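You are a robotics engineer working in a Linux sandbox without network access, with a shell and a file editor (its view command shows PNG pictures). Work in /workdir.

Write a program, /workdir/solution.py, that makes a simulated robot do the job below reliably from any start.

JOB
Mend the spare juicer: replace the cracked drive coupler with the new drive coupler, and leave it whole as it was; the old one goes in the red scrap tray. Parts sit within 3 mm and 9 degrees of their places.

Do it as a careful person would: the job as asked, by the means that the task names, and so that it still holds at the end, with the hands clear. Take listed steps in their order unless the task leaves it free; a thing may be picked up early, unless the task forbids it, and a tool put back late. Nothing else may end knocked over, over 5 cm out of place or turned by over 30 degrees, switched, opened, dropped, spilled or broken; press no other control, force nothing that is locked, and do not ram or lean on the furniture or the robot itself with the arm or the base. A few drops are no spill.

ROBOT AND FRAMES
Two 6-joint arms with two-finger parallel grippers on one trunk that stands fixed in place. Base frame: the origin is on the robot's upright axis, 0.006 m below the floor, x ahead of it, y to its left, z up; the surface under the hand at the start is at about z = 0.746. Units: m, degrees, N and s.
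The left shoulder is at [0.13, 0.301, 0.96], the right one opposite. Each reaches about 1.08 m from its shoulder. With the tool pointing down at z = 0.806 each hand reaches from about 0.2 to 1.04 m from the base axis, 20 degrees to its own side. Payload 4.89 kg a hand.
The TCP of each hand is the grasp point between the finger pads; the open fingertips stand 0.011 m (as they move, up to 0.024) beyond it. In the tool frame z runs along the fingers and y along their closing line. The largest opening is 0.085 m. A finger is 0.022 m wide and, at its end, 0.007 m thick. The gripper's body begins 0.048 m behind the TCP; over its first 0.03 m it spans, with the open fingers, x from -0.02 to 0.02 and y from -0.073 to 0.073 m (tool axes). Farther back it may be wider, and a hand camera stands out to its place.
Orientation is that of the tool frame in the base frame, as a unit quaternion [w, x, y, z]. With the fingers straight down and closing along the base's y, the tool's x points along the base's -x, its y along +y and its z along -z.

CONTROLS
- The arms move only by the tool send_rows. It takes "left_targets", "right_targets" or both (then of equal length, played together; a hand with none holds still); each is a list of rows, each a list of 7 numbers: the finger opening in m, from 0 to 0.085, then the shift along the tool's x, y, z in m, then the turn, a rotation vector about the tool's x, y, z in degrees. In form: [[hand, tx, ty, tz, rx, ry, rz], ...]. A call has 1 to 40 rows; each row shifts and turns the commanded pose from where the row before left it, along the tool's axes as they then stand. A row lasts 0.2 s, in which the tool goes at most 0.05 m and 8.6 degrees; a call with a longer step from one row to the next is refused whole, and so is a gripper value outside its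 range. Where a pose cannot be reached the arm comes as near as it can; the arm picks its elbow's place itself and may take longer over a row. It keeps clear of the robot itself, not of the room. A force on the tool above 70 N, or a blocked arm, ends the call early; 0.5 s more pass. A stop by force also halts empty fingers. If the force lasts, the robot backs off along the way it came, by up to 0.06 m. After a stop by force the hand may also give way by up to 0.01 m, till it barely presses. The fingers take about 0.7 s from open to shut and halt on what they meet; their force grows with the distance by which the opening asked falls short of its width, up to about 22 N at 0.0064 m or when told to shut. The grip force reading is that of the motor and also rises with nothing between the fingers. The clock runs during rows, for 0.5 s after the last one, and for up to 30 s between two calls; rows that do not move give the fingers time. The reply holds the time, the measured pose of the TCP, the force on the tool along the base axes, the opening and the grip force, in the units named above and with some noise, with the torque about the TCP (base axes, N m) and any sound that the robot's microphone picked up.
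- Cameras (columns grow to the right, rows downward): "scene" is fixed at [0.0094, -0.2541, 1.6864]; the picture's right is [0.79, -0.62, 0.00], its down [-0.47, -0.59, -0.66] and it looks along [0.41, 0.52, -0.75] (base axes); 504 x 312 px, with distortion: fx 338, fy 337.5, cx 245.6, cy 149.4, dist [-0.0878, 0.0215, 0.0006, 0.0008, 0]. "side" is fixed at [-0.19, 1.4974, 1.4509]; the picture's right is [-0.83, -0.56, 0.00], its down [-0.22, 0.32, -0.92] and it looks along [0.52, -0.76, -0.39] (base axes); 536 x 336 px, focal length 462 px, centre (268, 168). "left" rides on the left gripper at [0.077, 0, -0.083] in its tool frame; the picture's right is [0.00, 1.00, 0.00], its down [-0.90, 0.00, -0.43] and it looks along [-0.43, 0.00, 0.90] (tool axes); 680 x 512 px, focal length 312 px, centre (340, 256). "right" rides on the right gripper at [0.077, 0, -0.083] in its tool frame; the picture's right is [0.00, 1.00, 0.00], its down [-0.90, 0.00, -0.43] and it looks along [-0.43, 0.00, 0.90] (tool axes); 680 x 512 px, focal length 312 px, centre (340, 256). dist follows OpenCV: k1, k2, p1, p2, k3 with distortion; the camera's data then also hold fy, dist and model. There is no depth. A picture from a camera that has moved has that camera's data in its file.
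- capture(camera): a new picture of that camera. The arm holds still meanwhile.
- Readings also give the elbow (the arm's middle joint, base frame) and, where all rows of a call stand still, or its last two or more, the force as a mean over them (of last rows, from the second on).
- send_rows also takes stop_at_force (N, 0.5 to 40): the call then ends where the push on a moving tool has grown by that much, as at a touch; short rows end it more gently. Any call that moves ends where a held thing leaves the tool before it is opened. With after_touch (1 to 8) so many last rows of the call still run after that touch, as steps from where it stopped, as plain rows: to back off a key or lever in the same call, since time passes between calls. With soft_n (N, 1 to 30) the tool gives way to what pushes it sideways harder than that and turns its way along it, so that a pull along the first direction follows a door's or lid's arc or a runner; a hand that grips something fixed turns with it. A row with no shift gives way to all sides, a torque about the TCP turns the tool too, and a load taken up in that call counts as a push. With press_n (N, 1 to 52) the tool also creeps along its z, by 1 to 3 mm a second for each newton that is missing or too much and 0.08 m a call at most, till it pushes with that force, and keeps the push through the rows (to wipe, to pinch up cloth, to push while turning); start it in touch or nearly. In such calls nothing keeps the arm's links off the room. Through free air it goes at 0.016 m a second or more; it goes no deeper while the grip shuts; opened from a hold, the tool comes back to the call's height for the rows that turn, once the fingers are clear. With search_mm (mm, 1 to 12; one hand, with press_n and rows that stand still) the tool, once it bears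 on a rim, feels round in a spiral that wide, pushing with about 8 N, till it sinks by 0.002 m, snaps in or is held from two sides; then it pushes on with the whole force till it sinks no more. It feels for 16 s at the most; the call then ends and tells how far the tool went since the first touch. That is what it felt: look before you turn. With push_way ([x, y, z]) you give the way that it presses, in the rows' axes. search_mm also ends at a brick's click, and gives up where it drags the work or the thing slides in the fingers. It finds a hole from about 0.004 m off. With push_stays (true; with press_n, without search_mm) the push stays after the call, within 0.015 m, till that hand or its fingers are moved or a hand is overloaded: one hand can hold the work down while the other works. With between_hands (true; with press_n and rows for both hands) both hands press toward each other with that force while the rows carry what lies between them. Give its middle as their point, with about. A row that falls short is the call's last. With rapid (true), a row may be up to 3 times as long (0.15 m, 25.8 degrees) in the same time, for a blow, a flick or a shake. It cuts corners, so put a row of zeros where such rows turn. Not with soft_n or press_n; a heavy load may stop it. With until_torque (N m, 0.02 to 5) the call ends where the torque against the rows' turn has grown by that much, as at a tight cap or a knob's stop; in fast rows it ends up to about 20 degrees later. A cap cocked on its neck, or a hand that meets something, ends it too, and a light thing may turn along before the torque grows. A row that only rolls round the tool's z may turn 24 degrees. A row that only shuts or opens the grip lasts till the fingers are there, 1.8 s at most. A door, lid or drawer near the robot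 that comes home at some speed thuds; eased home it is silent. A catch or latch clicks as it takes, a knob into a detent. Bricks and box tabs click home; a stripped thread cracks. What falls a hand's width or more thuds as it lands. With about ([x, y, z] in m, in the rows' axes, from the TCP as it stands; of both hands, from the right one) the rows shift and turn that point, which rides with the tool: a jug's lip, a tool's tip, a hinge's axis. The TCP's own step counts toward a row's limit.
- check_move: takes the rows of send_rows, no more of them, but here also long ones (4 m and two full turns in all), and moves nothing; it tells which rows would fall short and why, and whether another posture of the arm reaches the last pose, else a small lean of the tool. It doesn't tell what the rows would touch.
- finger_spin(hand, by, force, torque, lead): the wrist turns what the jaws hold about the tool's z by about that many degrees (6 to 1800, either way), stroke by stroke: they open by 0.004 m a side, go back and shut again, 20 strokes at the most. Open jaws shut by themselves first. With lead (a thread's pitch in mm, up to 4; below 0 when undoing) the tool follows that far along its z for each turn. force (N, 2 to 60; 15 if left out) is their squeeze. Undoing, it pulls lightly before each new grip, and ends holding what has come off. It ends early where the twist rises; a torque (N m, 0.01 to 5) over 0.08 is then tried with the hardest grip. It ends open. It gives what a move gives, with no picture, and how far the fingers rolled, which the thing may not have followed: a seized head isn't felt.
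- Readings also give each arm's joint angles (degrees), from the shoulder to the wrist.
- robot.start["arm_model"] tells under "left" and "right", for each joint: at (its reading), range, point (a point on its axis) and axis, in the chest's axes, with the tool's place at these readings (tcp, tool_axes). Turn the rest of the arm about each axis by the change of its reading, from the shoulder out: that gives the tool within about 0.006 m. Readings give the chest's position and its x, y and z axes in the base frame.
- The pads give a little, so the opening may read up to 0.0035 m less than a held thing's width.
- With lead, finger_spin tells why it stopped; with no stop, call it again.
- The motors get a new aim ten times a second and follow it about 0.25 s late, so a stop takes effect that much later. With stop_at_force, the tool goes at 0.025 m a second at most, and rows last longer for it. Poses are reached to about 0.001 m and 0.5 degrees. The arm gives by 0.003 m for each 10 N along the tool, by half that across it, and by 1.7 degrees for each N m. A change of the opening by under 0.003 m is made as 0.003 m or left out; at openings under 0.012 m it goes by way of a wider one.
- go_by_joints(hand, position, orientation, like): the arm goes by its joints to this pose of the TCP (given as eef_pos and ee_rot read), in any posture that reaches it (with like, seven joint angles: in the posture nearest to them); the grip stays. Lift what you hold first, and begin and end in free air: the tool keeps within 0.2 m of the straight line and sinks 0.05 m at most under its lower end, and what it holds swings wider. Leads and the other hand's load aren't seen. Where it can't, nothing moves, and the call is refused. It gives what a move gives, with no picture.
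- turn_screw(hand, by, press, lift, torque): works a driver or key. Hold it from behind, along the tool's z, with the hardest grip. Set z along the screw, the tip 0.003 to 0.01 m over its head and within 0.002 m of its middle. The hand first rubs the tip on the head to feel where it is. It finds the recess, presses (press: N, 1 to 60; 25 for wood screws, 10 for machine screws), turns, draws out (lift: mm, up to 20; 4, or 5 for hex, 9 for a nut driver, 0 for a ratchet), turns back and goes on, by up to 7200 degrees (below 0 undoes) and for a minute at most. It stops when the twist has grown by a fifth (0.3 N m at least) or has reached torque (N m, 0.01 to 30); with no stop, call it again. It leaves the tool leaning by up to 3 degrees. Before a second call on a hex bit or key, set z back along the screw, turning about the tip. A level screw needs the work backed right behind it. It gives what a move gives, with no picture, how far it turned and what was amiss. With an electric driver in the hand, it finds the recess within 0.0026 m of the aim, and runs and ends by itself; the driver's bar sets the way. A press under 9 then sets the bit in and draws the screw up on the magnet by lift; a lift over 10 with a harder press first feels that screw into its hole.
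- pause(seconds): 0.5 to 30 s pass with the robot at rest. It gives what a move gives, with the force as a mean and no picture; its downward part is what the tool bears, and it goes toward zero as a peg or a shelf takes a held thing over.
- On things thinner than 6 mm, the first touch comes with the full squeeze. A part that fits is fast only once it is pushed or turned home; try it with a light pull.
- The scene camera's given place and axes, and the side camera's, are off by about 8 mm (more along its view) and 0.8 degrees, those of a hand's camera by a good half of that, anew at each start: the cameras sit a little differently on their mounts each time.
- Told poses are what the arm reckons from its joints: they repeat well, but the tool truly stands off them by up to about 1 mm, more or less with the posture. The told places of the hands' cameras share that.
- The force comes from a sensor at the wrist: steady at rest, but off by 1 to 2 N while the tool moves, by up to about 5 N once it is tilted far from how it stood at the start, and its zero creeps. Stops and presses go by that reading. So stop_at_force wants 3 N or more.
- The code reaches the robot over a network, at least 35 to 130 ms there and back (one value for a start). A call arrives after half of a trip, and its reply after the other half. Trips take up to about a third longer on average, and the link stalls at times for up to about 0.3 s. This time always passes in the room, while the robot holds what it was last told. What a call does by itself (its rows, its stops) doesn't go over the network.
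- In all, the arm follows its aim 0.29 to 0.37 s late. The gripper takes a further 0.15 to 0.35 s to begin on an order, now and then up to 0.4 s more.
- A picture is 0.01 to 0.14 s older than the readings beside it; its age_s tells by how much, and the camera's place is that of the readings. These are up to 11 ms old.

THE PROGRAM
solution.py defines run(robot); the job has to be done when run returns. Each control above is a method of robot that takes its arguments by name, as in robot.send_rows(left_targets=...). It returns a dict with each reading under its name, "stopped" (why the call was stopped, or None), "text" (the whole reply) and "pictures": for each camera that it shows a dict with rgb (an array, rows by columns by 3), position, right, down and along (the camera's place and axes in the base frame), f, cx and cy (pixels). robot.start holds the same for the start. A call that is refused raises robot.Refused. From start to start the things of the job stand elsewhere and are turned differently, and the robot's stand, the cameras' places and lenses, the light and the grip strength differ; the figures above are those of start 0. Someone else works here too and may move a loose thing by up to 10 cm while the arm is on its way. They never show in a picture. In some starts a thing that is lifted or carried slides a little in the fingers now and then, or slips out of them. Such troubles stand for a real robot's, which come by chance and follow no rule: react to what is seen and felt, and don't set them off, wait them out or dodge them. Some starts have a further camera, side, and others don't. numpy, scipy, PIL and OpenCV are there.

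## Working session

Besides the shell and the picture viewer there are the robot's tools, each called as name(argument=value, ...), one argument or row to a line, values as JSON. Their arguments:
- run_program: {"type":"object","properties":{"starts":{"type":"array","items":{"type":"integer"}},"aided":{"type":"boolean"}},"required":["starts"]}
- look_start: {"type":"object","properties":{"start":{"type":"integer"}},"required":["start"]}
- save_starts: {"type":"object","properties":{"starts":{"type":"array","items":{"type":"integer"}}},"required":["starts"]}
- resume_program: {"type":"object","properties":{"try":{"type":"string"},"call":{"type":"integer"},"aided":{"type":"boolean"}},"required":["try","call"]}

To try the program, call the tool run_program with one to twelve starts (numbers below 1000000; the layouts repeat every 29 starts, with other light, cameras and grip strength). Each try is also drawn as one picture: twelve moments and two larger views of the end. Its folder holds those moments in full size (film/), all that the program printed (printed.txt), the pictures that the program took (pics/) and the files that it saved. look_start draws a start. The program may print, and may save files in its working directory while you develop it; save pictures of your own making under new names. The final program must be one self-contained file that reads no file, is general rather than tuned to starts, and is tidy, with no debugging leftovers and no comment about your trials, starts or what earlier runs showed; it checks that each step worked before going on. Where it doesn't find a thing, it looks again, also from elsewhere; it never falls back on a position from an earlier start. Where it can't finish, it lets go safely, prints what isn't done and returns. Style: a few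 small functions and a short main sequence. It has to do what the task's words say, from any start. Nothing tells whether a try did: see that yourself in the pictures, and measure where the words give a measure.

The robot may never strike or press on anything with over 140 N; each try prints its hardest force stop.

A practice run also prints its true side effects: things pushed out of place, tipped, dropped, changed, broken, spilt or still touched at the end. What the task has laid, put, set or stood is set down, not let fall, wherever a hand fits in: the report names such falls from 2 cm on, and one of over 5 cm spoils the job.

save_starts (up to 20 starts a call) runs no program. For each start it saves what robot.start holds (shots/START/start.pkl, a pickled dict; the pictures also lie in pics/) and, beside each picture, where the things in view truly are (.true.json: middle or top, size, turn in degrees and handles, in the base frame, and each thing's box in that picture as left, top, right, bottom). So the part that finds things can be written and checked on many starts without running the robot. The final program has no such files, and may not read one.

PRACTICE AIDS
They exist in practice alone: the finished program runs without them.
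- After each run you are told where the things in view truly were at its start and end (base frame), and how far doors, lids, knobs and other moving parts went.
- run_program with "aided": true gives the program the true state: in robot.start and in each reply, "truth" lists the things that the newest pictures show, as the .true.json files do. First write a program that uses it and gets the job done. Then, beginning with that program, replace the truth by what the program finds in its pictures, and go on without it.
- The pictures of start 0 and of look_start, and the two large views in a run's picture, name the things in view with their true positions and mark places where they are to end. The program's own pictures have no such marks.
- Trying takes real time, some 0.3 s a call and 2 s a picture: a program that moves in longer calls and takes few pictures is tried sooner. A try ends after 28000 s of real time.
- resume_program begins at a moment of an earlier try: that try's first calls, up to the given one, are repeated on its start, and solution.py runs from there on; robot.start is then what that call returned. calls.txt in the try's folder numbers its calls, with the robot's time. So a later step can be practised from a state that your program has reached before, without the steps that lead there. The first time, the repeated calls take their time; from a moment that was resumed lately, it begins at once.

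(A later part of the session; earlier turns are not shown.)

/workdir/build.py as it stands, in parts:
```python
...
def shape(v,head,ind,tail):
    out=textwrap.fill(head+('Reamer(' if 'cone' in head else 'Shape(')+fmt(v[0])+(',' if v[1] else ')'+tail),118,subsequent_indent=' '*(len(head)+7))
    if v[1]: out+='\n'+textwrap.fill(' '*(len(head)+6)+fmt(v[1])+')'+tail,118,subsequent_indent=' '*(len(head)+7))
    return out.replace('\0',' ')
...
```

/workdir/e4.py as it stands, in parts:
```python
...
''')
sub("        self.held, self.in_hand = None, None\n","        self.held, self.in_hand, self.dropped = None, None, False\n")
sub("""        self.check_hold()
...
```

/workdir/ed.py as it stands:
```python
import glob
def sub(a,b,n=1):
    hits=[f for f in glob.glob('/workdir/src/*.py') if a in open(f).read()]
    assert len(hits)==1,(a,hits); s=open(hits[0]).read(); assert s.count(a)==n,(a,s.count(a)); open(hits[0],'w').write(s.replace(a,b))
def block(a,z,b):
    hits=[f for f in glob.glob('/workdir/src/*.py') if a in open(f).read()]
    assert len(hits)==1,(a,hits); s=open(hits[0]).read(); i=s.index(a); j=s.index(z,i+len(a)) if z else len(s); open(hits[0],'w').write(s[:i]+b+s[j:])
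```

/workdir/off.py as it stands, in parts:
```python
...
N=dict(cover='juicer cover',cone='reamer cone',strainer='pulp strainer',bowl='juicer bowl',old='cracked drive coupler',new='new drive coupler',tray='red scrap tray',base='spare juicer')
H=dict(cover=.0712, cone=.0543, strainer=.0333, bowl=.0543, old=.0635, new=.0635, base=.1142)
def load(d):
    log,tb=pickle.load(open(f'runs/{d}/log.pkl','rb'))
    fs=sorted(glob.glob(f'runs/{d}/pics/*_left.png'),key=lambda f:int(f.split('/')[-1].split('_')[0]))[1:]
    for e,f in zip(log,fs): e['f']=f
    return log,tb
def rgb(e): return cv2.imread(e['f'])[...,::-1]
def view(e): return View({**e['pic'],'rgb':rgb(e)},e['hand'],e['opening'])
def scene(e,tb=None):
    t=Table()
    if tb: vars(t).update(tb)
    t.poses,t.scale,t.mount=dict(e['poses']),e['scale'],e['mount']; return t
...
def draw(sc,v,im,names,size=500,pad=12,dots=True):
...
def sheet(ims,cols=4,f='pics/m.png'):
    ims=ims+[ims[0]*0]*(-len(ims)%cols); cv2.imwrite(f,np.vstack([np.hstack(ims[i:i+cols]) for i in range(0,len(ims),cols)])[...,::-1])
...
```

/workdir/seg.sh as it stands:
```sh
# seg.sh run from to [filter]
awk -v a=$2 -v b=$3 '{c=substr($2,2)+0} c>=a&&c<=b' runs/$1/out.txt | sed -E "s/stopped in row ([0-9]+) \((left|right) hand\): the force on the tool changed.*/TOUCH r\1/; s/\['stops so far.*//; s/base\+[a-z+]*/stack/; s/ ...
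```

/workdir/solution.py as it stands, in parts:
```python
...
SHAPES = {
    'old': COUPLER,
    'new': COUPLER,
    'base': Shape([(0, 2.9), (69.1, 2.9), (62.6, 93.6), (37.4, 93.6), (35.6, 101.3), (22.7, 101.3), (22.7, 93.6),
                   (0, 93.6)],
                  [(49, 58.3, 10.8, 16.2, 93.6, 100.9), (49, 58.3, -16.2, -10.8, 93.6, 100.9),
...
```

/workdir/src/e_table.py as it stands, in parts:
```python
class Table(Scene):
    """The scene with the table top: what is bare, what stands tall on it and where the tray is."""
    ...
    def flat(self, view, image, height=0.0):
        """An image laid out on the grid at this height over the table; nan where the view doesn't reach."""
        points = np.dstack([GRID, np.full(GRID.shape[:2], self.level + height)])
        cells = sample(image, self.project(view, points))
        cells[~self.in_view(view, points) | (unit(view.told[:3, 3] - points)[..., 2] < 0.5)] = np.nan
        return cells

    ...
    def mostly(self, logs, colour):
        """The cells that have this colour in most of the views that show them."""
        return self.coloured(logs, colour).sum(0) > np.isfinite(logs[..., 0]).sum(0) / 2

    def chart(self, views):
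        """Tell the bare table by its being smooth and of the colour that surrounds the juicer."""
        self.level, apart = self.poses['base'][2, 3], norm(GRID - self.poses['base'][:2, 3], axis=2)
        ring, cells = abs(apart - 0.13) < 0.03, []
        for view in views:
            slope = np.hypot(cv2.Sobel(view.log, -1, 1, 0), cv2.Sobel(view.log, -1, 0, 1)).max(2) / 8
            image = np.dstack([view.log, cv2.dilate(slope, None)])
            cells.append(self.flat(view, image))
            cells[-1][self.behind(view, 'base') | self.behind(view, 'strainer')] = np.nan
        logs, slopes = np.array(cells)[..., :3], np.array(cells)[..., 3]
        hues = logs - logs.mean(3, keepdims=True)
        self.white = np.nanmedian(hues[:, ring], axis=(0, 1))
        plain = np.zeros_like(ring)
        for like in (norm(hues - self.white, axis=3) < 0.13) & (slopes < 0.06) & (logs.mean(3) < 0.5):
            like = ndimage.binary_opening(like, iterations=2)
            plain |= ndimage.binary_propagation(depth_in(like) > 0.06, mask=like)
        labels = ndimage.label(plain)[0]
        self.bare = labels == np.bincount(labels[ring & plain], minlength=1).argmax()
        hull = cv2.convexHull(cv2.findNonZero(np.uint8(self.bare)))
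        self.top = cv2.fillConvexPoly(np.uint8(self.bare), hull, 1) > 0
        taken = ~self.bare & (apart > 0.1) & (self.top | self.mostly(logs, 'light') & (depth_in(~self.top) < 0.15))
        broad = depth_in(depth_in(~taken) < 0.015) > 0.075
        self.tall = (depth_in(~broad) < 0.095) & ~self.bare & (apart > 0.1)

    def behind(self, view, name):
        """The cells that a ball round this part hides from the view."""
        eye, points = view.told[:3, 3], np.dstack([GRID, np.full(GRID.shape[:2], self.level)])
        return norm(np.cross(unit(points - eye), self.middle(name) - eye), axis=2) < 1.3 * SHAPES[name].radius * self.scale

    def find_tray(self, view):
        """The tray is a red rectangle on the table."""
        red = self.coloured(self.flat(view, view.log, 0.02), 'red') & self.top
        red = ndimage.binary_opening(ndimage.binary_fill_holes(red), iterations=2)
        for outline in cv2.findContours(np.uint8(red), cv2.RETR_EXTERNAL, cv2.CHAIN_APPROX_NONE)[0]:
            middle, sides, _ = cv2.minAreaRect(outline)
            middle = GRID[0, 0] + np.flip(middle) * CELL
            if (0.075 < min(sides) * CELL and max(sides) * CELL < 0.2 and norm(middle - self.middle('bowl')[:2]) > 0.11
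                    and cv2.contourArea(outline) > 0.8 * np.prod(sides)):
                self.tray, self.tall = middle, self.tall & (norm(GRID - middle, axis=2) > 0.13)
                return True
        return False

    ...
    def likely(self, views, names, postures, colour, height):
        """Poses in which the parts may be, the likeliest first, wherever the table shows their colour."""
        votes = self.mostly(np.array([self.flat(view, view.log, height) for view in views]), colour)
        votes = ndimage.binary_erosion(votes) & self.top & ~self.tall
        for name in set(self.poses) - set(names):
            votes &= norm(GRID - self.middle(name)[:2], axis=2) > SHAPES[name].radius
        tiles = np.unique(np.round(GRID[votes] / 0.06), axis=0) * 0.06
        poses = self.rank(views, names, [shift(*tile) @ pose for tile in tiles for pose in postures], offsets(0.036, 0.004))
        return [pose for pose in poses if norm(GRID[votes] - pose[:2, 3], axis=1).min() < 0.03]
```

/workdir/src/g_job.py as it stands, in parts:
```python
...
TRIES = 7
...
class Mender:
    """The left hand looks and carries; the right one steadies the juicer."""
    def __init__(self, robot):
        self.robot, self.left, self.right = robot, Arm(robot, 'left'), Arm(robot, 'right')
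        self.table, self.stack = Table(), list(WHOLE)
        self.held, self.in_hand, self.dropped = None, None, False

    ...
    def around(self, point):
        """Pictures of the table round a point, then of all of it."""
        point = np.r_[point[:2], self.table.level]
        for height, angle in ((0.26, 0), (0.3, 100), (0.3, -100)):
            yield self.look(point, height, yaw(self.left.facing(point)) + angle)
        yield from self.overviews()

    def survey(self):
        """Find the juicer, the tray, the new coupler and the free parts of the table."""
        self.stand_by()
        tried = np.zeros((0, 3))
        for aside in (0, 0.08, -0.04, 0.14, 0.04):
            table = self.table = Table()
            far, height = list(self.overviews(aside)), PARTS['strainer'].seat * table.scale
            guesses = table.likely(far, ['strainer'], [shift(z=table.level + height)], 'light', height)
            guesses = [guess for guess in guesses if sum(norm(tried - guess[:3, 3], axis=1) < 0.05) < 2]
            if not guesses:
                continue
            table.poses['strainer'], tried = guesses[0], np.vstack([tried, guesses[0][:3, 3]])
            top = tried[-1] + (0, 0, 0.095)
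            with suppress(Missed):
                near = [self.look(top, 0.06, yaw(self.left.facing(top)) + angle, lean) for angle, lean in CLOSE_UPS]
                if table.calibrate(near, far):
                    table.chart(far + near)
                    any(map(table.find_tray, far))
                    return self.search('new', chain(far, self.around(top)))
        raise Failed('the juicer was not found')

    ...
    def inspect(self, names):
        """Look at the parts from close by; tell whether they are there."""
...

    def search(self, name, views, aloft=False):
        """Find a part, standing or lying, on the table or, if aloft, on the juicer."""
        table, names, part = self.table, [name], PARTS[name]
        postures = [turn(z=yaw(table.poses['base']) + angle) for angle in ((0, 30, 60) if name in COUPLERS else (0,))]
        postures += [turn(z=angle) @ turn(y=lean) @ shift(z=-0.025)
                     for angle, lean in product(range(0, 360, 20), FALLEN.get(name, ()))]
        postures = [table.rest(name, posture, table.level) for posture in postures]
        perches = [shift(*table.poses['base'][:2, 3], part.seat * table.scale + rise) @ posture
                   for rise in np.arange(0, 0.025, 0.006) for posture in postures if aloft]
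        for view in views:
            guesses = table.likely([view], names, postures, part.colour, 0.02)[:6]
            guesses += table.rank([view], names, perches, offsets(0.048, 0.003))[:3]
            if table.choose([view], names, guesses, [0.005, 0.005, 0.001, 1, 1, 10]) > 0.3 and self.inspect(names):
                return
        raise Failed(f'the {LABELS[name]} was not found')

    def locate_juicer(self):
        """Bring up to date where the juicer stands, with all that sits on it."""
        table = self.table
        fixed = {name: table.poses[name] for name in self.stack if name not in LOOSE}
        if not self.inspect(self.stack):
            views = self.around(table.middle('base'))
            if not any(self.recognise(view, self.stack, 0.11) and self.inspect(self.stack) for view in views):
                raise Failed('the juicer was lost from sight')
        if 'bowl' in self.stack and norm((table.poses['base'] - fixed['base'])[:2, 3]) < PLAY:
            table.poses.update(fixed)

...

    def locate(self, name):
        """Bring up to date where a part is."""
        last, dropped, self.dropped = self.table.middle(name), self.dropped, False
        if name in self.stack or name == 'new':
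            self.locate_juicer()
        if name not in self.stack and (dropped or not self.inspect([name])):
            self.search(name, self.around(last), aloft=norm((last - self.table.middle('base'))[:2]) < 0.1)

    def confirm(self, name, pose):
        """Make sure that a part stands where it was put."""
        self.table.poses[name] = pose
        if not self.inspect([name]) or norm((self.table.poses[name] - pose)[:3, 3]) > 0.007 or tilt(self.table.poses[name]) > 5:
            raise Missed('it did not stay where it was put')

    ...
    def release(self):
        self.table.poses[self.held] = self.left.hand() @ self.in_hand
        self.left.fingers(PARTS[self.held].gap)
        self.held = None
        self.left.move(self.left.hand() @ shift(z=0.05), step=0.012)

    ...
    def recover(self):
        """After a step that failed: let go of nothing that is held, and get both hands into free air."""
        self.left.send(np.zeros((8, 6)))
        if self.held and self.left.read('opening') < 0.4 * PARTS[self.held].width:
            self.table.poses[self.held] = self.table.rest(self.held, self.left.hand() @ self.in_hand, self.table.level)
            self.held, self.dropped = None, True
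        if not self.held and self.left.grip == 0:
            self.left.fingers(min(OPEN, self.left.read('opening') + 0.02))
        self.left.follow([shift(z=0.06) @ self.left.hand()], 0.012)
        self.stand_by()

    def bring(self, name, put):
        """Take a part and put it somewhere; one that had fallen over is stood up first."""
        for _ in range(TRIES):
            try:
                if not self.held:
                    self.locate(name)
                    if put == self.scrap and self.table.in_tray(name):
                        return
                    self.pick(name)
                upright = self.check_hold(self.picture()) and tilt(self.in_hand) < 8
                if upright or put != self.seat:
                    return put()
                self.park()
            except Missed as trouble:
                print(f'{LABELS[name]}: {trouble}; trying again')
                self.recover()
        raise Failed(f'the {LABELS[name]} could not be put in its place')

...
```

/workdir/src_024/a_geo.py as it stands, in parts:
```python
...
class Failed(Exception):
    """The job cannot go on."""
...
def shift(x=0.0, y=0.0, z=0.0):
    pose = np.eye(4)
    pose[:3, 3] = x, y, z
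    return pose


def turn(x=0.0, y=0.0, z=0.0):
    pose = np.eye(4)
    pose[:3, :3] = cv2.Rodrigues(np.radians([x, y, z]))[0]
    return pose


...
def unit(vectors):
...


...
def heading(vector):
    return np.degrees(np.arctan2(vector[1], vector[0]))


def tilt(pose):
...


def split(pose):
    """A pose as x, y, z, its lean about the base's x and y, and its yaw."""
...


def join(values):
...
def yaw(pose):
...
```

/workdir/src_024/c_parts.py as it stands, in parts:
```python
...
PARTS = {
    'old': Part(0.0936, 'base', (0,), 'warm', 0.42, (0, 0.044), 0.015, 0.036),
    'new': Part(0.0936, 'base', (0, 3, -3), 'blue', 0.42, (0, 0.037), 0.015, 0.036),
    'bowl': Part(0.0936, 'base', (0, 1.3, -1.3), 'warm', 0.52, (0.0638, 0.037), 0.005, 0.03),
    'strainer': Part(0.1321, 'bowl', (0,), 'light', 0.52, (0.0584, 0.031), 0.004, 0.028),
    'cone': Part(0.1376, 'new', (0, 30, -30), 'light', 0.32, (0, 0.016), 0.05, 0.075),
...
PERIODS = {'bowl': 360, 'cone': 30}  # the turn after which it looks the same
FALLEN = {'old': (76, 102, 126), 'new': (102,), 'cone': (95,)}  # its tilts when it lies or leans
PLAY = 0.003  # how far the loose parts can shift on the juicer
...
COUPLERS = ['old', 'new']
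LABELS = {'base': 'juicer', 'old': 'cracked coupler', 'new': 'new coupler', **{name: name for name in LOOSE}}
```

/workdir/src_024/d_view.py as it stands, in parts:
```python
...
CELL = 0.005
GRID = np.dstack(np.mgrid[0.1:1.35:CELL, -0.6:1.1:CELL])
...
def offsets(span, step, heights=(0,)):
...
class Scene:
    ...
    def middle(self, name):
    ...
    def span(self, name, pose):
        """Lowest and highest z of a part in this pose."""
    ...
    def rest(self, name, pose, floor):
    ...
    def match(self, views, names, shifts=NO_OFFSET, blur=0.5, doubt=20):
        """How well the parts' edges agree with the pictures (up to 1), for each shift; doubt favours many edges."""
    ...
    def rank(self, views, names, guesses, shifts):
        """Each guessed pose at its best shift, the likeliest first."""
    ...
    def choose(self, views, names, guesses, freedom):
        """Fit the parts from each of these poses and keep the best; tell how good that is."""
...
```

run_program(
  starts=[19,22,25,26],
  aided=true,
)

```text
start 19: the program ran to its end; ended at 411 s after 136 calls; force stops 0; side effects: none; picture: runs/026_start19/film.png
truly, at the start (base frame, m): spare juicer middle [0.535, 0.198, 0.81], turned -109.0 degrees; new drive coupler middle [0.546, 0.464, 0.782], turned 30.0 degrees; juicer bowl middle [0.52, 0.204, 0.88], turned -109.0 degrees; pulp strainer middle [0.535, 0.198, 0.91], turned -109.0 degrees; reamer cone middle [0.535, 0.198, 0.928], turned -109.0 degrees; juicer cover middle [0.535, 0.198, 0.952], turned -109.0 degrees; scrap tray top [0.485, -0.195, 0.751], turned -82.0 degrees; spare juicer leaflet middle [0.752, 0.494, 0.89], turned -89.0 degrees; red scrap tray middle [0.485, -0.195, 0.762], turned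 -82.0 degrees
truly, at the end (base frame, m): spare juicer middle [0.535, 0.198, 0.81], turned -109.0 degrees; new drive coupler middle [0.431, 0.027, 0.782], turned -90.0 degrees; juicer bowl middle [0.52, 0.204, 0.88], turned -109.0 degrees; pulp strainer middle [0.535, 0.198, 0.91], turned -109.0 degrees; reamer cone middle [0.426, 0.384, 0.771], turned -76.0 degrees; juicer cover middle [0.671, 0.0, 0.786], turned -109.0 degrees; cracked drive coupler middle [0.535, 0.198, 0.885], turned -109.0 degrees; scrap tray top [0.485, -0.195, 0.751], turned -82.0 degrees; spare juicer leaflet middle [0.795, 0.495, 0.89], turned -78.0 degrees; steel bowl middle [1.348, 0.292, 0.978], turned 59.0 degrees
cone: the hand met something; trying again
^^^^^^^^^
  File "solution.py", line 1022, in bring
    self.locate(name)
    ~~~~~~~~~~~^^^^^^
  File "solution.py", line 1079, in g
    r = f(self, *a, **k)
  File "solution.py", line 790, in locate
    self.search(name, self.around(last), aloft=norm((last - self.table.middle('base'))[:2]) < 0.1)
    ~~~~~~~~~~~^^^^^^^^^^^^^^^^^^^^^^^^^^^^^^^^^^^^^^^^^^^^^^^^^^^^^^^^^^^^^^^^^^^^^^^^^^^^^^^^^^^
  File "solution.py", line 1079, in g
    r = f(self, *a, **k)
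  File "solution.py", line 766, in search
    raise Failed(f'the {LABELS[name]} was not found')
<run_path>.Failed: the cone was not found

start 22: the program ran to its end; ended at 617 s after 222 calls; force stops 0; side effects: none; picture: runs/026_start22/film.png
truly, at the start (base frame, m): spare juicer middle [0.709, 0.129, 0.794], turned -124.0 degrees; new drive coupler middle [0.654, 0.304, 0.767], turned -29.0 degrees; juicer bowl middle [0.696, 0.138, 0.862], turned -124.0 degrees; pulp strainer middle [0.709, 0.129, 0.892], turned -124.0 degrees; reamer cone middle [0.709, 0.129, 0.909], turned -124.0 degrees; juicer cover middle [0.709, 0.129, 0.932], turned -124.0 degrees; scrap tray top [0.453, -0.138, 0.737], turned -103.0 degrees; red scrap tray middle [0.453, -0.138, 0.748], turned -103.0 degrees
truly, at the end (base frame, m): spare juicer middle [0.709, 0.129, 0.794], turned -124.0 degrees; new drive coupler middle [0.524, 0.031, 0.767], turned 127.0 degrees; juicer bowl middle [0.696, 0.138, 0.862], turned -124.0 degrees; pulp strainer middle [0.709, 0.129, 0.892], turned -124.0 degrees; reamer cone middle [0.524, 0.15, 0.757], turned 149.0 degrees; juicer cover middle [0.73, 0.45, 0.771], turned -125.0 degrees; cracked drive coupler middle [0.709, 0.129, 0.867], turned -124.0 degrees; scrap tray top [0.453, -0.138, 0.737], turned -103.0 degrees; juice glass middle [0.83, -0.331, 0.785], turned -103.0 degrees; juice glass middle [0.918, -0.304, 0.785], turned -103.0 degrees; red scrap tray middle [0.453, -0.138, 0.748], turned -103.0 degrees; juice glass middle [0.898, -0.392, 0.785], turned -103.0 degrees
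cone: it did not stay where it was put; trying again
cone: stopped in row 5 (left hand): the held thing left the tool; the commanded pose is now the measured one; trying again
cone: the fingers did not get it; trying again
cone: it did not stay where it was put; trying again
^^^^^^^^^
  File "solution.py", line 1022, in bring
    self.locate(name)
    ~~~~~~~~~~~^^^^^^
  File "solution.py", line 1079, in g
    r = f(self, *a, **k)
  File "solution.py", line 790, in locate
    self.search(name, self.around(last), aloft=norm((last - self.table.middle('base'))[:2]) < 0.1)
    ~~~~~~~~~~~^^^^^^^^^^^^^^^^^^^^^^^^^^^^^^^^^^^^^^^^^^^^^^^^^^^^^^^^^^^^^^^^^^^^^^^^^^^^^^^^^^^
  File "solution.py", line 1079, in g
    r = f(self, *a, **k)
  File "solution.py", line 766, in search
    raise Failed(f'the {LABELS[name]} was not found')
<run_path>.Failed: the cone was not found

start 25: the program ran to its end; ended at 417 s after 146 calls; force stops 0; side effects: none; picture: runs/026_start25/film.png
truly, at the start (base frame, m): spare juicer middle [0.537, 0.245, 0.791], turned -113.0 degrees; new drive coupler middle [0.366, 0.442, 0.765], turned -32.0 degrees; juicer bowl middle [0.523, 0.251, 0.858], turned -113.0 degrees; pulp strainer middle [0.537, 0.245, 0.887], turned -113.0 degrees; reamer cone middle [0.537, 0.245, 0.904], turned -113.0 degrees; juicer cover middle [0.537, 0.245, 0.927], turned -113.0 degrees; scrap tray top [0.344, -0.103, 0.735], turned -89.0 degrees; spare juicer leaflet middle [0.768, 0.498, 0.872], turned -84.0 degrees; red scrap tray middle [0.344, -0.103, 0.745], turned -89.0 degrees
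truly, at the end (base frame, m): spare juicer middle [0.537, 0.245, 0.791], turned -113.0 degrees; new drive coupler middle [0.462, 0.029, 0.765], turned -113.0 degrees; juicer bowl middle [0.523, 0.251, 0.858], turned -113.0 degrees; pulp strainer middle [0.537, 0.245, 0.887], turned -113.0 degrees; reamer cone middle [0.388, 0.106, 0.755], turned -151.0 degrees; juicer cover middle [0.67, 0.059, 0.769], turned -113.0 degrees; scrap tray top [0.344, -0.103, 0.735], turned -89.0 degrees; spare juicer leaflet middle [0.768, 0.498, 0.872], turned -84.0 degrees
cone: it did not stay where it was put; trying again
^^^^^^^^^
  File "solution.py", line 1022, in bring
    self.locate(name)
    ~~~~~~~~~~~^^^^^^
  File "solution.py", line 1079, in g
    r = f(self, *a, **k)
  File "solution.py", line 790, in locate
    self.search(name, self.around(last), aloft=norm((last - self.table.middle('base'))[:2]) < 0.1)
    ~~~~~~~~~~~^^^^^^^^^^^^^^^^^^^^^^^^^^^^^^^^^^^^^^^^^^^^^^^^^^^^^^^^^^^^^^^^^^^^^^^^^^^^^^^^^^^
  File "solution.py", line 1079, in g
    r = f(self, *a, **k)
  File "solution.py", line 766, in search
    raise Failed(f'the {LABELS[name]} was not found')
<run_path>.Failed: the cone was not found

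start 26: the program ran to its end; ended at 468 s after 190 calls; force stops 0; side effects: none; picture: runs/026_start26/film.png
truly, at the start (base frame, m): spare juicer middle [0.844, 0.189, 0.806], turned -135.0 degrees; new drive coupler middle [0.691, 0.076, 0.779], turned -43.0 degrees; juicer bowl middle [0.833, 0.2, 0.873], turned -135.0 degrees; pulp strainer middle [0.844, 0.189, 0.902], turned -135.0 degrees; reamer cone middle [0.844, 0.189, 0.919], turned -135.0 degrees; juicer cover middle [0.844, 0.189, 0.942], turned -135.0 degrees; scrap tray top [0.502, -0.19, 0.75], turned -126.0 degrees; red scrap tray middle [0.502, -0.19, 0.761], turned -126.0 degrees
truly, at the end (base frame, m): spare juicer middle [0.844, 0.189, 0.806], turned -135.0 degrees; new drive coupler middle [0.67, 0.149, 0.779], turned -46.0 degrees; juicer bowl middle [0.833, 0.2, 0.873], turned -135.0 degrees; pulp strainer middle [0.844, 0.189, 0.902], turned -135.0 degrees; reamer cone middle [0.854, 0.367, 0.768], turned 3.0 degrees; juicer cover middle [0.609, -0.03, 0.783], turned -135.0 degrees; cracked drive coupler middle [0.844, 0.189, 0.878], turned -135.0 degrees; scrap tray top [0.502, -0.19, 0.75], turned -126.0 degrees; spare juicer leaflet middle [1.139, 0.077, 0.886], turned -110.0 degrees
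lay failed there is no room for the hand
cone: it did not stay where it was put; trying again
cone: it did not stay where it was put; trying again
cone: it did not stay where it was put; trying again
cone: it did not stay where it was put; trying again
cone: it did not stay where it was put; trying again
Traceback (most recent call last):
  File "solution.py", line 1119, in run
    try: _run(_Spy(robot))
         ~~~~^^^^^^^^^^^^^
  File "solution.py", line 1140, in _run
    m.bring(name, m.park)
    ~~~~~~~^^^^^^^^^^^^^^
  File "solution.py", line 1033, in bring
    raise Failed(f'the {LABELS[name]} could not be put in its place')
<run_path>.Failed: the cone could not be put in its place
```

```bash
cd /workdir && grep -h DROP runs/026_start26/out.txt | head -3; c=$(grep "DROP cone" runs/026_start26/out.txt | head -1 | awk '{print substr($2,2)}'); ./seg.sh 026_start26 $c $((c+20)) | cut -c1-125
```

```text
204 c74 DROP cone dir -82
c74 l 7 [847.3 393.4 821.5 -38.1 -2.1 -86.6] F [-0.2 -1.1 -0.6] o 75.2 0.1 
c74 DROP cone dir -82
c74 > locate ('cone',)
c74 > search ('cone',)
c75 l 23 [850.7 368.7 1006.1 0.1 0.3 176.1] F [-0.2 -0.8 -0.3] o 85.1 0.0 
c76 fit p22 cone 0.34 [668.5 160.5 745.8 0.7 0.7 144.8] ERR cone [-179.2 -225.9 6.5] yaw -38.2 tilt 1.0/121
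c77 l 15 [669.3 159.9 847.6 0. -0.3 145.1] F [-0.2 -0.6 0.3] o 85.1 0.2 
c78 fit p23 cone 0.20 [672.4 157.4 745.6 -0. 0. 145.2] ERR cone [-175.6 -228.6 6.3] yaw -37.8 tilt 0.0/121
c78 rec False ERR cone [-179.2 -225.9 6.5] yaw -38.2 tilt 1.0/121
c79 l 23 [850.9 368.9 1045.4 -0. 0. -84. ] F [-0.4 -0.6 -0.7] o 85.1 0.0 
c80 fit p24 cone 0.34 [846.5 373.5 746.6 0.5 0.1 135.3] ERR cone [-1.5 -12.7 7.3] yaw 42.3 tilt 0.5/121
c81 l 23 [846.4 373. 850.1 0.1 -0. 135.5] F [-0.2 -0.8 -0.2] o 85.1 0.1 
c82 fit p25 cone 0.35 [847.2 384.3 746. -0. 0. 134. ] ERR cone [-0.8 -1.7 6.7] yaw 41.0 tilt 0.0/121
c82 rec True ERR cone [-0.8 -1.7 6.7] yaw 41.0 tilt 0.0/121
c82 > pick ('cone',)
c82 > grip ('cone',)
c83 l 5 [846.8 383.9 821.3 -0.2 0.3 134. ] F [-0.4 -0.5 0. ] o 75.2 0.1 
c84 l 15 [847.8 384.2 772.5 0.1 -0. 134. ] F [-0.3 -0.7 -0.1] o 75.2 0.0 
c84 felt left [0.6 -0.1 0.7]
c85 l 1 [847.8 384.3 772.9 0. -0.3 134. ] F [-0.3 -0.9 2.2] o 61.1 40.2 
c86 l 8 [847.7 384.3 812.8 0. -0.3 134. ] F [-0.3 -1.2 -1. ] o 61.1 39.7 
c87 fit p26 cone 0.18 [848.8 385.9 792.4 -2.6 1.6 143.1] ERR cone [-1.3 -3.8 13.1] yaw -41.9 tilt 3.1/120
c87 hold [0.5 0.5 -26.9 0.2 -0.2 -0. ]
c87 > park cone
c88 l 6 [850.1 360.6 842.7 -0. -0.4 134.8] F [0.1 -0.9 -1.1] o 61.1 39.3 
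c89 fit p27 cone 0.16 [853.1 366. 817.4 -1.1 1.6 122.4] ERR cone [0.9 -1.5 8. ] yaw 26.4 tilt 1.9/120
c89 hold [0.5 0.5 -26.9 0.2 -0.2 -0. ]
c90 l 23 [851.4 360.1 772.7 0.1 -0.4 134.8] F [-0.2 -0.9 0.8] o 61.1 39.5 TOUCH r20
c90 felt left [0.8 0.1 13.9]
c91 l 1 [851.3 360.1 772.7 -0. -0.4 134.8] F [-0.2 -0.5 -0.1] o 75.6 0.0 
c92 l 7 [851. 359.9 822.5 -0. -0.4 134.8] F [-0.3 -0.9 -0.5] o 75.6 0.1 
c92 > confirm ('cone',)
c93 l 5 [851.2 360.2 848.2 0.1 0.3 134.8] F [0.1 -0.7 -0.8] o 85.1 0.0 
c94 fit p28 cone 0.30 [853.4 366. 745.2 -0. 0. 136.2] ERR cone [-0.6 -1. 5.9] yaw 40.2 tilt 0.0/120
c94 rec False ERR cone [-3.1 -6.9 6.6] yaw 38.8 tilt 0.0/120
c94 > recover None
```

```bash
cd /workdir && for d in runs/026_* runs/024_* runs/017_*; do echo $d $(grep -oE "ERR cone .*tilt [0-9.]+/[0-9]+" $d/out.txt | sed 's/.*\///' | uniq | awk '$1>10' | tr '\n' ' '); done; cat t25.py; python3 t25.py 026_start26 22 24 25 26
```

```text
runs/026_start19 121
runs/026_start22 121 103 121 103
runs/026_start25 121 120 126 103
runs/026_start26 121 120 119 120
runs/024_start19 121
runs/024_start22
runs/024_start23
runs/024_start24
runs/017_start18
runs/017_start19
runs/017_start20
runs/017_start22
from off import *
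import sys
log,tb=load(sys.argv[1]); sheet([cv2.resize(rgb(log[int(i)]),(453,341)) for i in sys.argv[2:]],4)
```

View /workdir/pics/m.png

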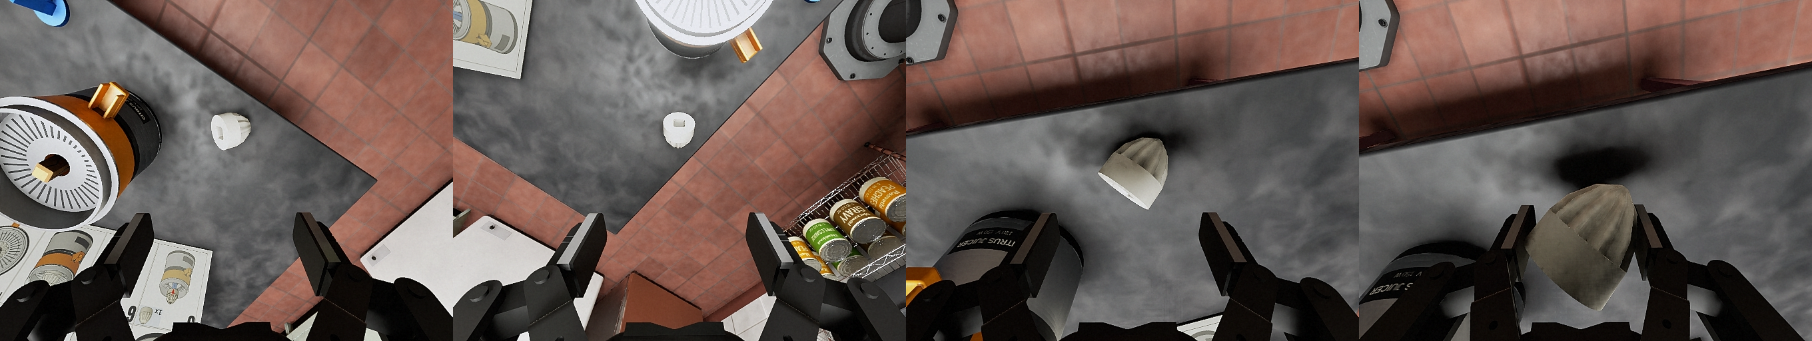

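```bash
cd /workdir && cat off.py && python3 - <<'EOF'
from ed import *
sub("'cone': (95,)", "'cone': (103, 121)")
EOF
cat > t32.py <<'EOF'
from off import *
import sys,time
for run in sys.argv[2:]:
    log,tb=load(run); name=sys.argv[1]; n=0
    for i,e in enumerate(log):
        t=e['truth'].get(N[name])
        if not t or t['tilt']<80 or e['held'] or norm((e['hand'][:2,3]-t['centre'][:2]))>0.15: continue
        n+=1
        if n>5: break
        T=Table(); vars(T).update(tb); T.poses=dict(e['poses']); v=view(e)
        m=Mender.__new__(Mender); m.table=T; out=[]
        m.inspect=lambda names: True
        t0=time.time()
        try: m.search(name,[v])
        except Failed: out.append('FAILED')
        print(run,i,'z %.2f'%(e['hand'][2,3]-T.level),'score %.2f'%T.match([v],[name])[0],np.round(1e3*(T.middle(name)-t['centre'])),'tilt %d/%d'%(tilt(T.poses[name]),t['tilt']),'dir %d'%heading(T.poses[name][:,2]),out,'%.0fs'%(time.time()-t0))
EOF
python3 t32.py cone 026_start26 026_start19 026_start22 026_start25 024_start19
```

```text
import pickle,glob,time,build
exec(build.source(False))
np.set_printoptions(precision=2,suppress=True,linewidth=200)
N=dict(cover='juicer cover',cone='reamer cone',strainer='pulp strainer',bowl='juicer bowl',old='cracked drive coupler',new='new drive coupler',tray='red scrap tray',base='spare juicer')
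H=dict(cover=.0712, cone=.0543, strainer=.0333, bowl=.0543, old=.0635, new=.0635, base=.1142)
def load(d):
    log,tb=pickle.load(open(f'runs/{d}/log.pkl','rb'))
    fs=sorted(glob.glob(f'runs/{d}/pics/*_left.png'),key=lambda f:int(f.split('/')[-1].split('_')[0]))[1:]
    for e,f in zip(log,fs): e['f']=f
    return log,tb
def rgb(e): return cv2.imread(e['f'])[...,::-1]
def view(e): return View({**e['pic'],'rgb':rgb(e)},e['hand'],e['opening'])
def scene(e,tb=None):
    t=Table()
    if tb: vars(t).update(tb)
    t.poses,t.scale,t.mount=dict(e['poses']),e['scale'],e['mount']; return t
def true(e,k):
    t=e['truth'][N[k]]; return shift(*t['centre'])@turn(z=t['yaw']-90)@shift(-0.0145*e['scale'] if k=='bowl' else 0,0,-H[k]*e['scale']/2)
def draw(sc,v,im,names,size=500,pad=12,dots=True):
    px=sc.project(v,sc.edges(v,names)[0])
    if not len(px): px=np.array([[0,0],[680,512.]])
    c=(px.min(0)+px.max(0))/2; w=np.ptp(px,axis=0).max()+2*pad; k=size/w
    M=np.array([[k,0,size/2-k*c[0]],[0,k,size/2-k*c[1]]])
    im=cv2.warpAffine(np.ascontiguousarray(im),M,(size,size),flags=cv2.INTER_CUBIC)
    if dots:
      for p in px@M[:,:2].T+M[:,2]: cv2.circle(im,tuple(np.int32(np.round(p*16))),14,(255,0,0),-1,cv2.LINE_AA,4)
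    return im
def sheet(ims,cols=4,f='pics/m.png'):
    ims=ims+[ims[0]*0]*(-len(ims)%cols); cv2.imwrite(f,np.vstack([np.hstack(ims[i:i+cols]) for i in range(0,len(ims),cols)])[...,::-1])
def V(p): return split(p)*[1e3,1e3,1e3,1,1,1]
026_start26 22 z 0.26 score 0.45 [  -3. -376.    0.] tilt 122/121 dir -179 [] 4s
026_start26 24 z 0.30 score 0.56 [-1.  1.  1.] tilt 122/121 dir 96 [] 3s
026_start26 25 z 0.10 score 0.52 [-1.  2.  3.] tilt 121/121 dir 93 [] 1s
026_start26 28 z 0.10 score 0.32 [-3. -0.  7.] tilt 0/120 dir 161 [] 1s
026_start26 29 z 0.10 score 0.53 [-0.  3.  2.] tilt 121/120 dir 88 [] 1s
026_start19 25 z 0.26 score 0.44 [ 343. -103.    2.] tilt 101/121 dir 101 [] 5s
026_start19 27 z 0.30 score 0.53 [-0.  0.  0.] tilt 122/121 dir 97 [] 2s
026_start19 28 z 0.30 score 0.48 [ 319. -107.    2.] tilt 103/121 dir 99 [] 5s
026_start19 34 z 0.10 score 0.42 [  4. -20.   2.] tilt 105/121 dir 101 [] 1s
026_start19 36 z 0.10 score 0.32 [-0. -7.  6.] tilt 1/121 dir -13 [] 2s
026_start22 25 z 0.26 score 0.41 [426. 254.  -0.] tilt 121/121 dir 0 [] 3s
026_start22 26 z 0.10 score 0.36 [-2.  1.  3.] tilt 122/121 dir 136 [] 1s
026_start22 27 z 0.30 score 0.52 [-1. -0.  1.] tilt 122/121 dir 137 [] 4s
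026_start22 29 z 0.30 score 0.50 [ 309. -105.    0.] tilt 118/121 dir 119 [] 5s
026_start22 31 z 0.10 score 0.29 [  -3. -102.    0.] tilt 122/121 dir -160 ['FAILED'] 2s
026_start25 27 z 0.26 score 0.36 [250. 284.  -0.] tilt 121/121 dir 139 [] 4s
026_start25 29 z 0.30 score 0.29 [180. 298.   2.] tilt 102/121 dir 39 ['FAILED'] 6s
026_start25 30 z 0.30 score 0.47 [ 0. -2.  1.] tilt 122/121 dir -56 [] 5s
026_start25 31 z 0.10 score 0.56 [-0. -1.  1.] tilt 120/121 dir -52 [] 4s
026_start25 34 z 0.10 score 0.52 [1. 1. 2.] tilt 102/103 dir -46 [] 4s
024_start19 19 z 0.26 score 0.39 [223. -68.  -0.] tilt 121/121 dir 120 [] 6s
024_start19 20 z 0.22 score 0.41 [169. -88.   2.] tilt 102/121 dir 99 [] 5s
024_start19 21 z 0.25 score 0.39 [158. -80.   3.] tilt 103/121 dir 100 [] 6s
024_start19 22 z 0.24 score 0.40 [173. -90.   2.] tilt 102/121 dir 81 [] 6s
024_start19 23 z 0.22 score 0.43 [174. -91.   3.] tilt 100/121 dir 78 [] 5s
```

```bash
cd /workdir && cat > t33.py <<'EOF'
from off import *
import sys
ims=[];ims2=[]
for a in sys.argv[2:]:
    run,i=a.split(':'); log,tb=load(run); e=log[int(i)]; T=scene(e,tb); v=view(e); name=sys.argv[1]
    ims.append(cv2.resize(rgb(e),(340,250)))
    fl=np.nan_to_num(T.flat(v,np.float32(rgb(e)),0.02)).astype(np.uint8)
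    votes=ndimage.binary_erosion(T.mostly(np.array([T.flat(v,v.log,0.02)]),PARTS[name].colour))
    fl[votes&T.top&~T.tall]=(255,0,0); fl[votes&~(T.top&~T.tall)]=(255,200,0)
    fl[T.bare&~ndimage.binary_erosion(T.bare)]=(0,255,0)
    c=((np.array(e['truth'][N[name]]['centre'][:2])-GRID[0,0])/CELL).astype(int); fl=np.ascontiguousarray(fl); cv2.circle(fl,(int(c[1]),int(c[0])),10,(0,128,255),1)
    ims2.append(fl[::-1,::-1])
sheet(ims+ims2,len(ims))
EOF
python3 t33.py cone 026_start26:22 026_start19:25 026_start22:25 026_start25:27 024_start19:19
```

```text
Traceback (most recent call last):
  File "/workdir/t33.py", line 13, in <module>
    sheet(ims+ims2,len(ims))
    ~~~~~^^^^^^^^^^^^^^^^^^^
  File "/workdir/off.py", line 29, in sheet
    ims=ims+[ims[0]*0]*(-len(ims)%cols); cv2.imwrite(f,np.vstack([np.hstack(ims[i:i+cols]) for i in range(0,len(ims),cols)])[...,::-1])
                                                       ~~~~~~~~~^^^^^^^^^^^^^^^^^^^^^^^^^^^^^^^^^^^^^^^^^^^^^^^^^^^^^^^^^^^^
ValueError: all the input array dimensions except for the concatenation axis must match exactly, but along dimension 1, the array at index 0 has size 1700 and the array at index 1 has size 1705
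```

View /workdir/pics/m.png

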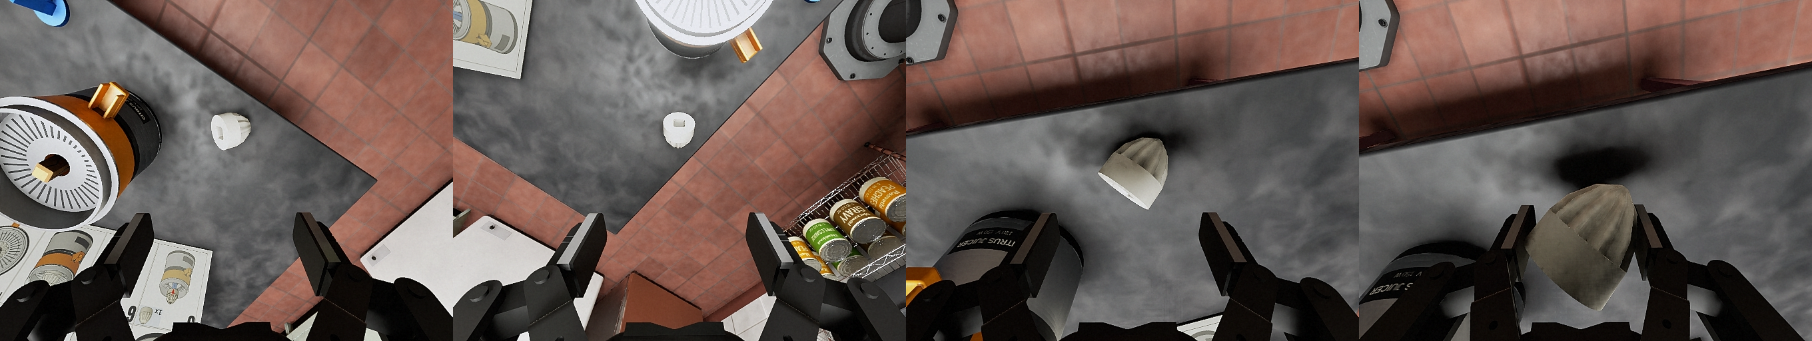

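```bash
cd /workdir && sed -i 's/(340,250)/(341,250)/' t33.py && python3 t33.py cone 026_start26:22 026_start19:25 026_start22:25 026_start25:27 024_start19:19
```

```text
(no output)
```

View /workdir/pics/m.png

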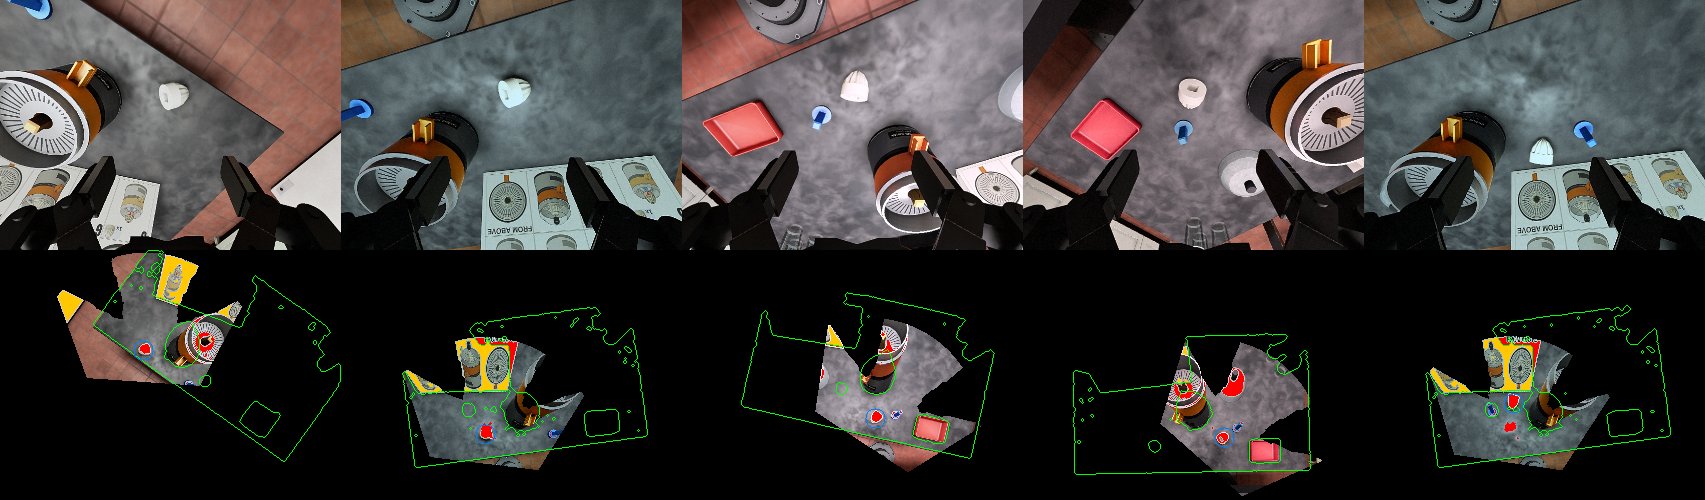

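```bash
cd /workdir && cat > e12.py <<'EOF'
from ed import *
sub("""cells[-1][self.behind(view, 'base') | self.behind(view, 'strainer')] = np.nan""", """cells[-1][self.behind(view, 'base', 1.3) | self.behind(view, 'strainer', 1.3)] = np.nan""")
block("    def behind(self, view, name):", "    def find_tray", '''    def behind(self, view, name, size):
        """The cells that are hidden from the view by a ball round this part, so many times as wide as it."""
        eye, points = view.told[:3, 3], np.dstack([GRID, np.full(GRID.shape[:2], self.level)])
        apart = norm(np.cross(unit(points - eye), self.middle(name) - eye), axis=2)
        return apart < size * SHAPES[name].radius * self.scale

''')
sub("""        for name in set(self.poses) - set(names):
            votes &= norm(GRID - self.middle(name)[:2], axis=2) > SHAPES[name].radius
""", """        for view, name in product(views, set(self.poses) - set(names)):
            votes &= ~self.behind(view, name, 1.05)
""")
block("    def search(self, name, views, aloft=False):", "    def locate_juicer", '''    def search(self, name, views, last, radius):
        """Find a part, standing or lying, on the table or the juicer, in a widening circle round a point."""
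        table, names, part, base = self.table, [name], PARTS[name], self.table.poses['base']
        postures = [turn(z=yaw(base) + angle) for angle in ((0, 30, 60) if name in COUPLERS else (0,))]
        postures += [turn(z=angle) @ turn(y=lean) @ shift(z=-0.025)
                     for angle, lean in product(range(0, 360, 20), FALLEN.get(name, ()))]
        postures = [table.rest(name, posture, table.level) for posture in postures]
        aloft = name in table.poses and norm(last[:2] - base[:2, 3]) < 0.1
        perches = [shift(*base[:2, 3], part.seat * table.scale + rise) @ posture
                   for rise in np.arange(0, 0.025, 0.006) for posture in postures if aloft]
        for count, view in enumerate(views):
            guesses = table.likely([view], names, postures, part.colour, 0.02)
            guesses = [guess for guess in guesses if norm(guess[:2, 3] - last[:2]) < radius + 0.07 * count][:6]
            guesses += table.rank([view], names, perches, offsets(0.048, 0.003))[:3]
            if table.choose([view], names, guesses, [0.005, 0.005, 0.001, 1, 1, 10]) > 0.3 and self.inspect(names):
                return
        raise Failed(f'the {LABELS[name]} was not found')

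''')
sub("self.search('new', chain(far, self.around(top)))", "self.search('new', chain(far, self.around(top)), top, 1)")
block("    def locate(self, name):", "    def confirm", '''    def locate(self, name, afresh):
        """Bring up to date where a part is."""
        last = self.table.middle(name)
        if name in self.stack or name == 'new':
            self.locate_juicer()
        if name not in self.stack and (afresh or not self.inspect([name])):
            self.search(name, self.around(last), last, 0.14)

''')
sub("self.held, self.in_hand, self.dropped = None, None, False", "self.held, self.in_hand = None, None")
sub("            self.held, self.dropped = None, True\n", "            self.held = None\n")
sub("        for _ in range(TRIES):", "        for attempt in range(TRIES):")
sub("                    self.locate(name)\n", "                    self.locate(name, afresh=attempt > 0)\n")
EOF
python3 e12.py; sed -i "s/m.search(name,\[v\])/m.search(name,[v],e['hand'][:3,3],0.14)/; s/or norm((e\['hand'\]/or e['hand'][2,3]<0.97 or norm((e['hand']/" t32.py; python3 t32.py cone 026_start26 026_start19 026_start22 026_start25 024_start19;  python3 t32.py new 026_start26 026_start19 026_start22 026_start25 024_start22 024_start24
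```

```text
026_start26 22 z 0.26 score 0.59 [-1.  1.  1.] tilt 122/121 dir 94 [] 2s
026_start26 24 z 0.30 score 0.56 [-1.  1.  1.] tilt 122/121 dir 96 [] 2s
026_start26 30 z 0.26 score 0.50 [1. 2. 0.] tilt 121/120 dir 84 [] 2s
026_start26 32 z 0.30 score 0.55 [2. 1. 1.] tilt 122/120 dir 83 [] 2s
026_start26 38 z 0.26 score 0.52 [1. 2. 0.] tilt 121/120 dir 84 [] 2s
026_start19 25 z 0.26 score 0.52 [-0.  1.  0.] tilt 122/121 dir 95 [] 5s
026_start19 27 z 0.30 score 0.54 [-0.  0.  0.] tilt 122/121 dir 97 [] 2s
026_start19 28 z 0.30 score 0.48 [-0.  1.  0.] tilt 122/121 dir 96 [] 3s
026_start19 37 z 0.46 score 0.32 [ 1. -2.  6.] tilt 0/121 dir -51 [] 7s
026_start22 25 z 0.26 score 0.51 [-1. -0.  1.] tilt 123/121 dir 137 [] 2s
026_start22 27 z 0.30 score 0.52 [-1. -0.  1.] tilt 122/121 dir 137 [] 2s
026_start22 29 z 0.30 score 0.49 [-1. -0.  1.] tilt 122/121 dir 138 [] 4s
026_start22 36 z 0.26 score 0.44 [ 7. -5.  5.] tilt 0/103 dir 169 [] 3s
026_start22 38 z 0.30 score 0.41 [-1. -1.  5.] tilt 0/103 dir -97 [] 2s
026_start25 27 z 0.26 score 0.54 [-0. -1.  1.] tilt 121/121 dir -56 [] 2s
026_start25 29 z 0.30 score 0.48 [ 0. -1.  1.] tilt 122/121 dir -54 [] 3s
026_start25 30 z 0.30 score 0.47 [ 0. -2.  1.] tilt 122/121 dir -56 [] 5s
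026_start25 36 z 0.26 score 0.36 [ 1. -4. -1.] tilt 122/103 dir -58 [] 2s
026_start25 38 z 0.30 score 0.38 [-2.  6.  5.] tilt 0/103 dir -70 [] 4s
024_start19 19 z 0.26 score 0.36 [23. -2.  2.] tilt 101/121 dir 0 [] 6s
024_start19 21 z 0.25 score 0.47 [-1.  1.  1.] tilt 122/121 dir 163 [] 6s
024_start19 22 z 0.24 score 0.49 [-1.  1.  1.] tilt 122/121 dir 163 [] 6s
026_start19 19 z 0.26 score 0.61 [ 1. -2.  2.] tilt 102/100 dir 123 [] 1s
026_start22 19 z 0.26 score 0.49 [-5. -2.  1.] tilt 102/100 dir -159 [] 0s
026_start25 19 z 0.26 score 0.53 [-2. -1.  1.] tilt 100/100 dir 96 [] 0s
026_start25 21 z 0.30 score 0.59 [-3. -2.  1.] tilt 101/100 dir 96 [] 0s
024_start22 57 z 0.26 score 0.22 [ 5. 13. 36.] tilt 0/117 dir 48 ['FAILED'] 3s
024_start22 58 z 0.30 score 0.35 [-23.  38. -97.] tilt 103/117 dir -20 [] 3s
024_start22 60 z 0.30 score 0.42 [-5.  4.  2.] tilt 102/117 dir 141 [] 3s
024_start22 72 z 0.26 score 0.72 [-2.  0.  2.] tilt 99/100 dir -20 [] 1s
```

```bash
cd /workdir && cat > t34.py <<'EOF'
from off import *
import sys
ims=[]
for a in sys.argv[2:]:
    run,i=a.split(':'); log,tb=load(run); e=log[int(i)]; T=scene(e,tb); v=view(e); name=sys.argv[1]; t=e['truth'][N[name]]
    res=[]
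    for ang in range(0,360,15):
        p=shift(*t['centre'])@turn(z=ang)@turn(y=t['tilt'])@shift(z=-H[name]*T.scale/2)
        res.append((T.choose([v],[name],[p],[0.005,0.005,0.001,1,1,10]),ang,T.poses[name]))
    s,ang,p=max(res,key=lambda r:r[0]); T.poses[name]=p
    print(a,'%.2f'%s,ang,np.round(1e3*(T.middle(name)-t['centre'])),'low %.1f'%(1e3*(T.span(name,p)[0]-T.level)),'blur2 %.2f'%T.match([v],[name],blur=2)[0],' '.join('%d'%(100*r[0]) for r in res))
    ims.append(draw(T,v,rgb(e),[name],300))
sheet(ims,len(ims))
EOF
python3 t34.py cone 026_start22:36 026_start22:38 026_start25:36 026_start25:38 024_start19:19 026_start25:34
```

```text
026_start22:36 0.45 0 [ 6. -5.  5.] low -0.1 blur2 0.35 45 33 18 13 8 8 8 7 4 18 34 7 7 6 2 10 18 18 17 10 2 2 13 13
026_start22:38 0.44 150 [-1.  0.  1.] low 0.5 blur2 0.26 3 12 26 20 9 6 6 6 11 32 43 16 9 1 0 9 13 11 12 13 7 7 6 7
026_start25:36 0.53 315 [1. 0. 2.] low 0.4 blur2 0.31 4 2 6 7 12 13 0 2 3 3 1 2 20 16 10 7 7 6 8 13 42 52 19 4
026_start25:38 0.39 315 [2. 1. 1.] low -0.5 blur2 0.24 -15 3 12 11 19 31 5 15 20 21 22 5 25 24 20 6 8 1 1 5 32 38 12 1
024_start19:19 0.37 0 [13. -3.  0.] low 0.3 blur2 0.29 36 35 36 19 22 16 9 4 1 8 17 36 18 15 0 0 2 9 17 15 21 17 20 17
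026_start25:34 0.55 315 [0. 1. 3.] low 1.9 blur2 0.37 8 8 3 12 3 5 4 5 5 3 3 9 4 6 2 12 1 2 5 11 40 55 18 9
```

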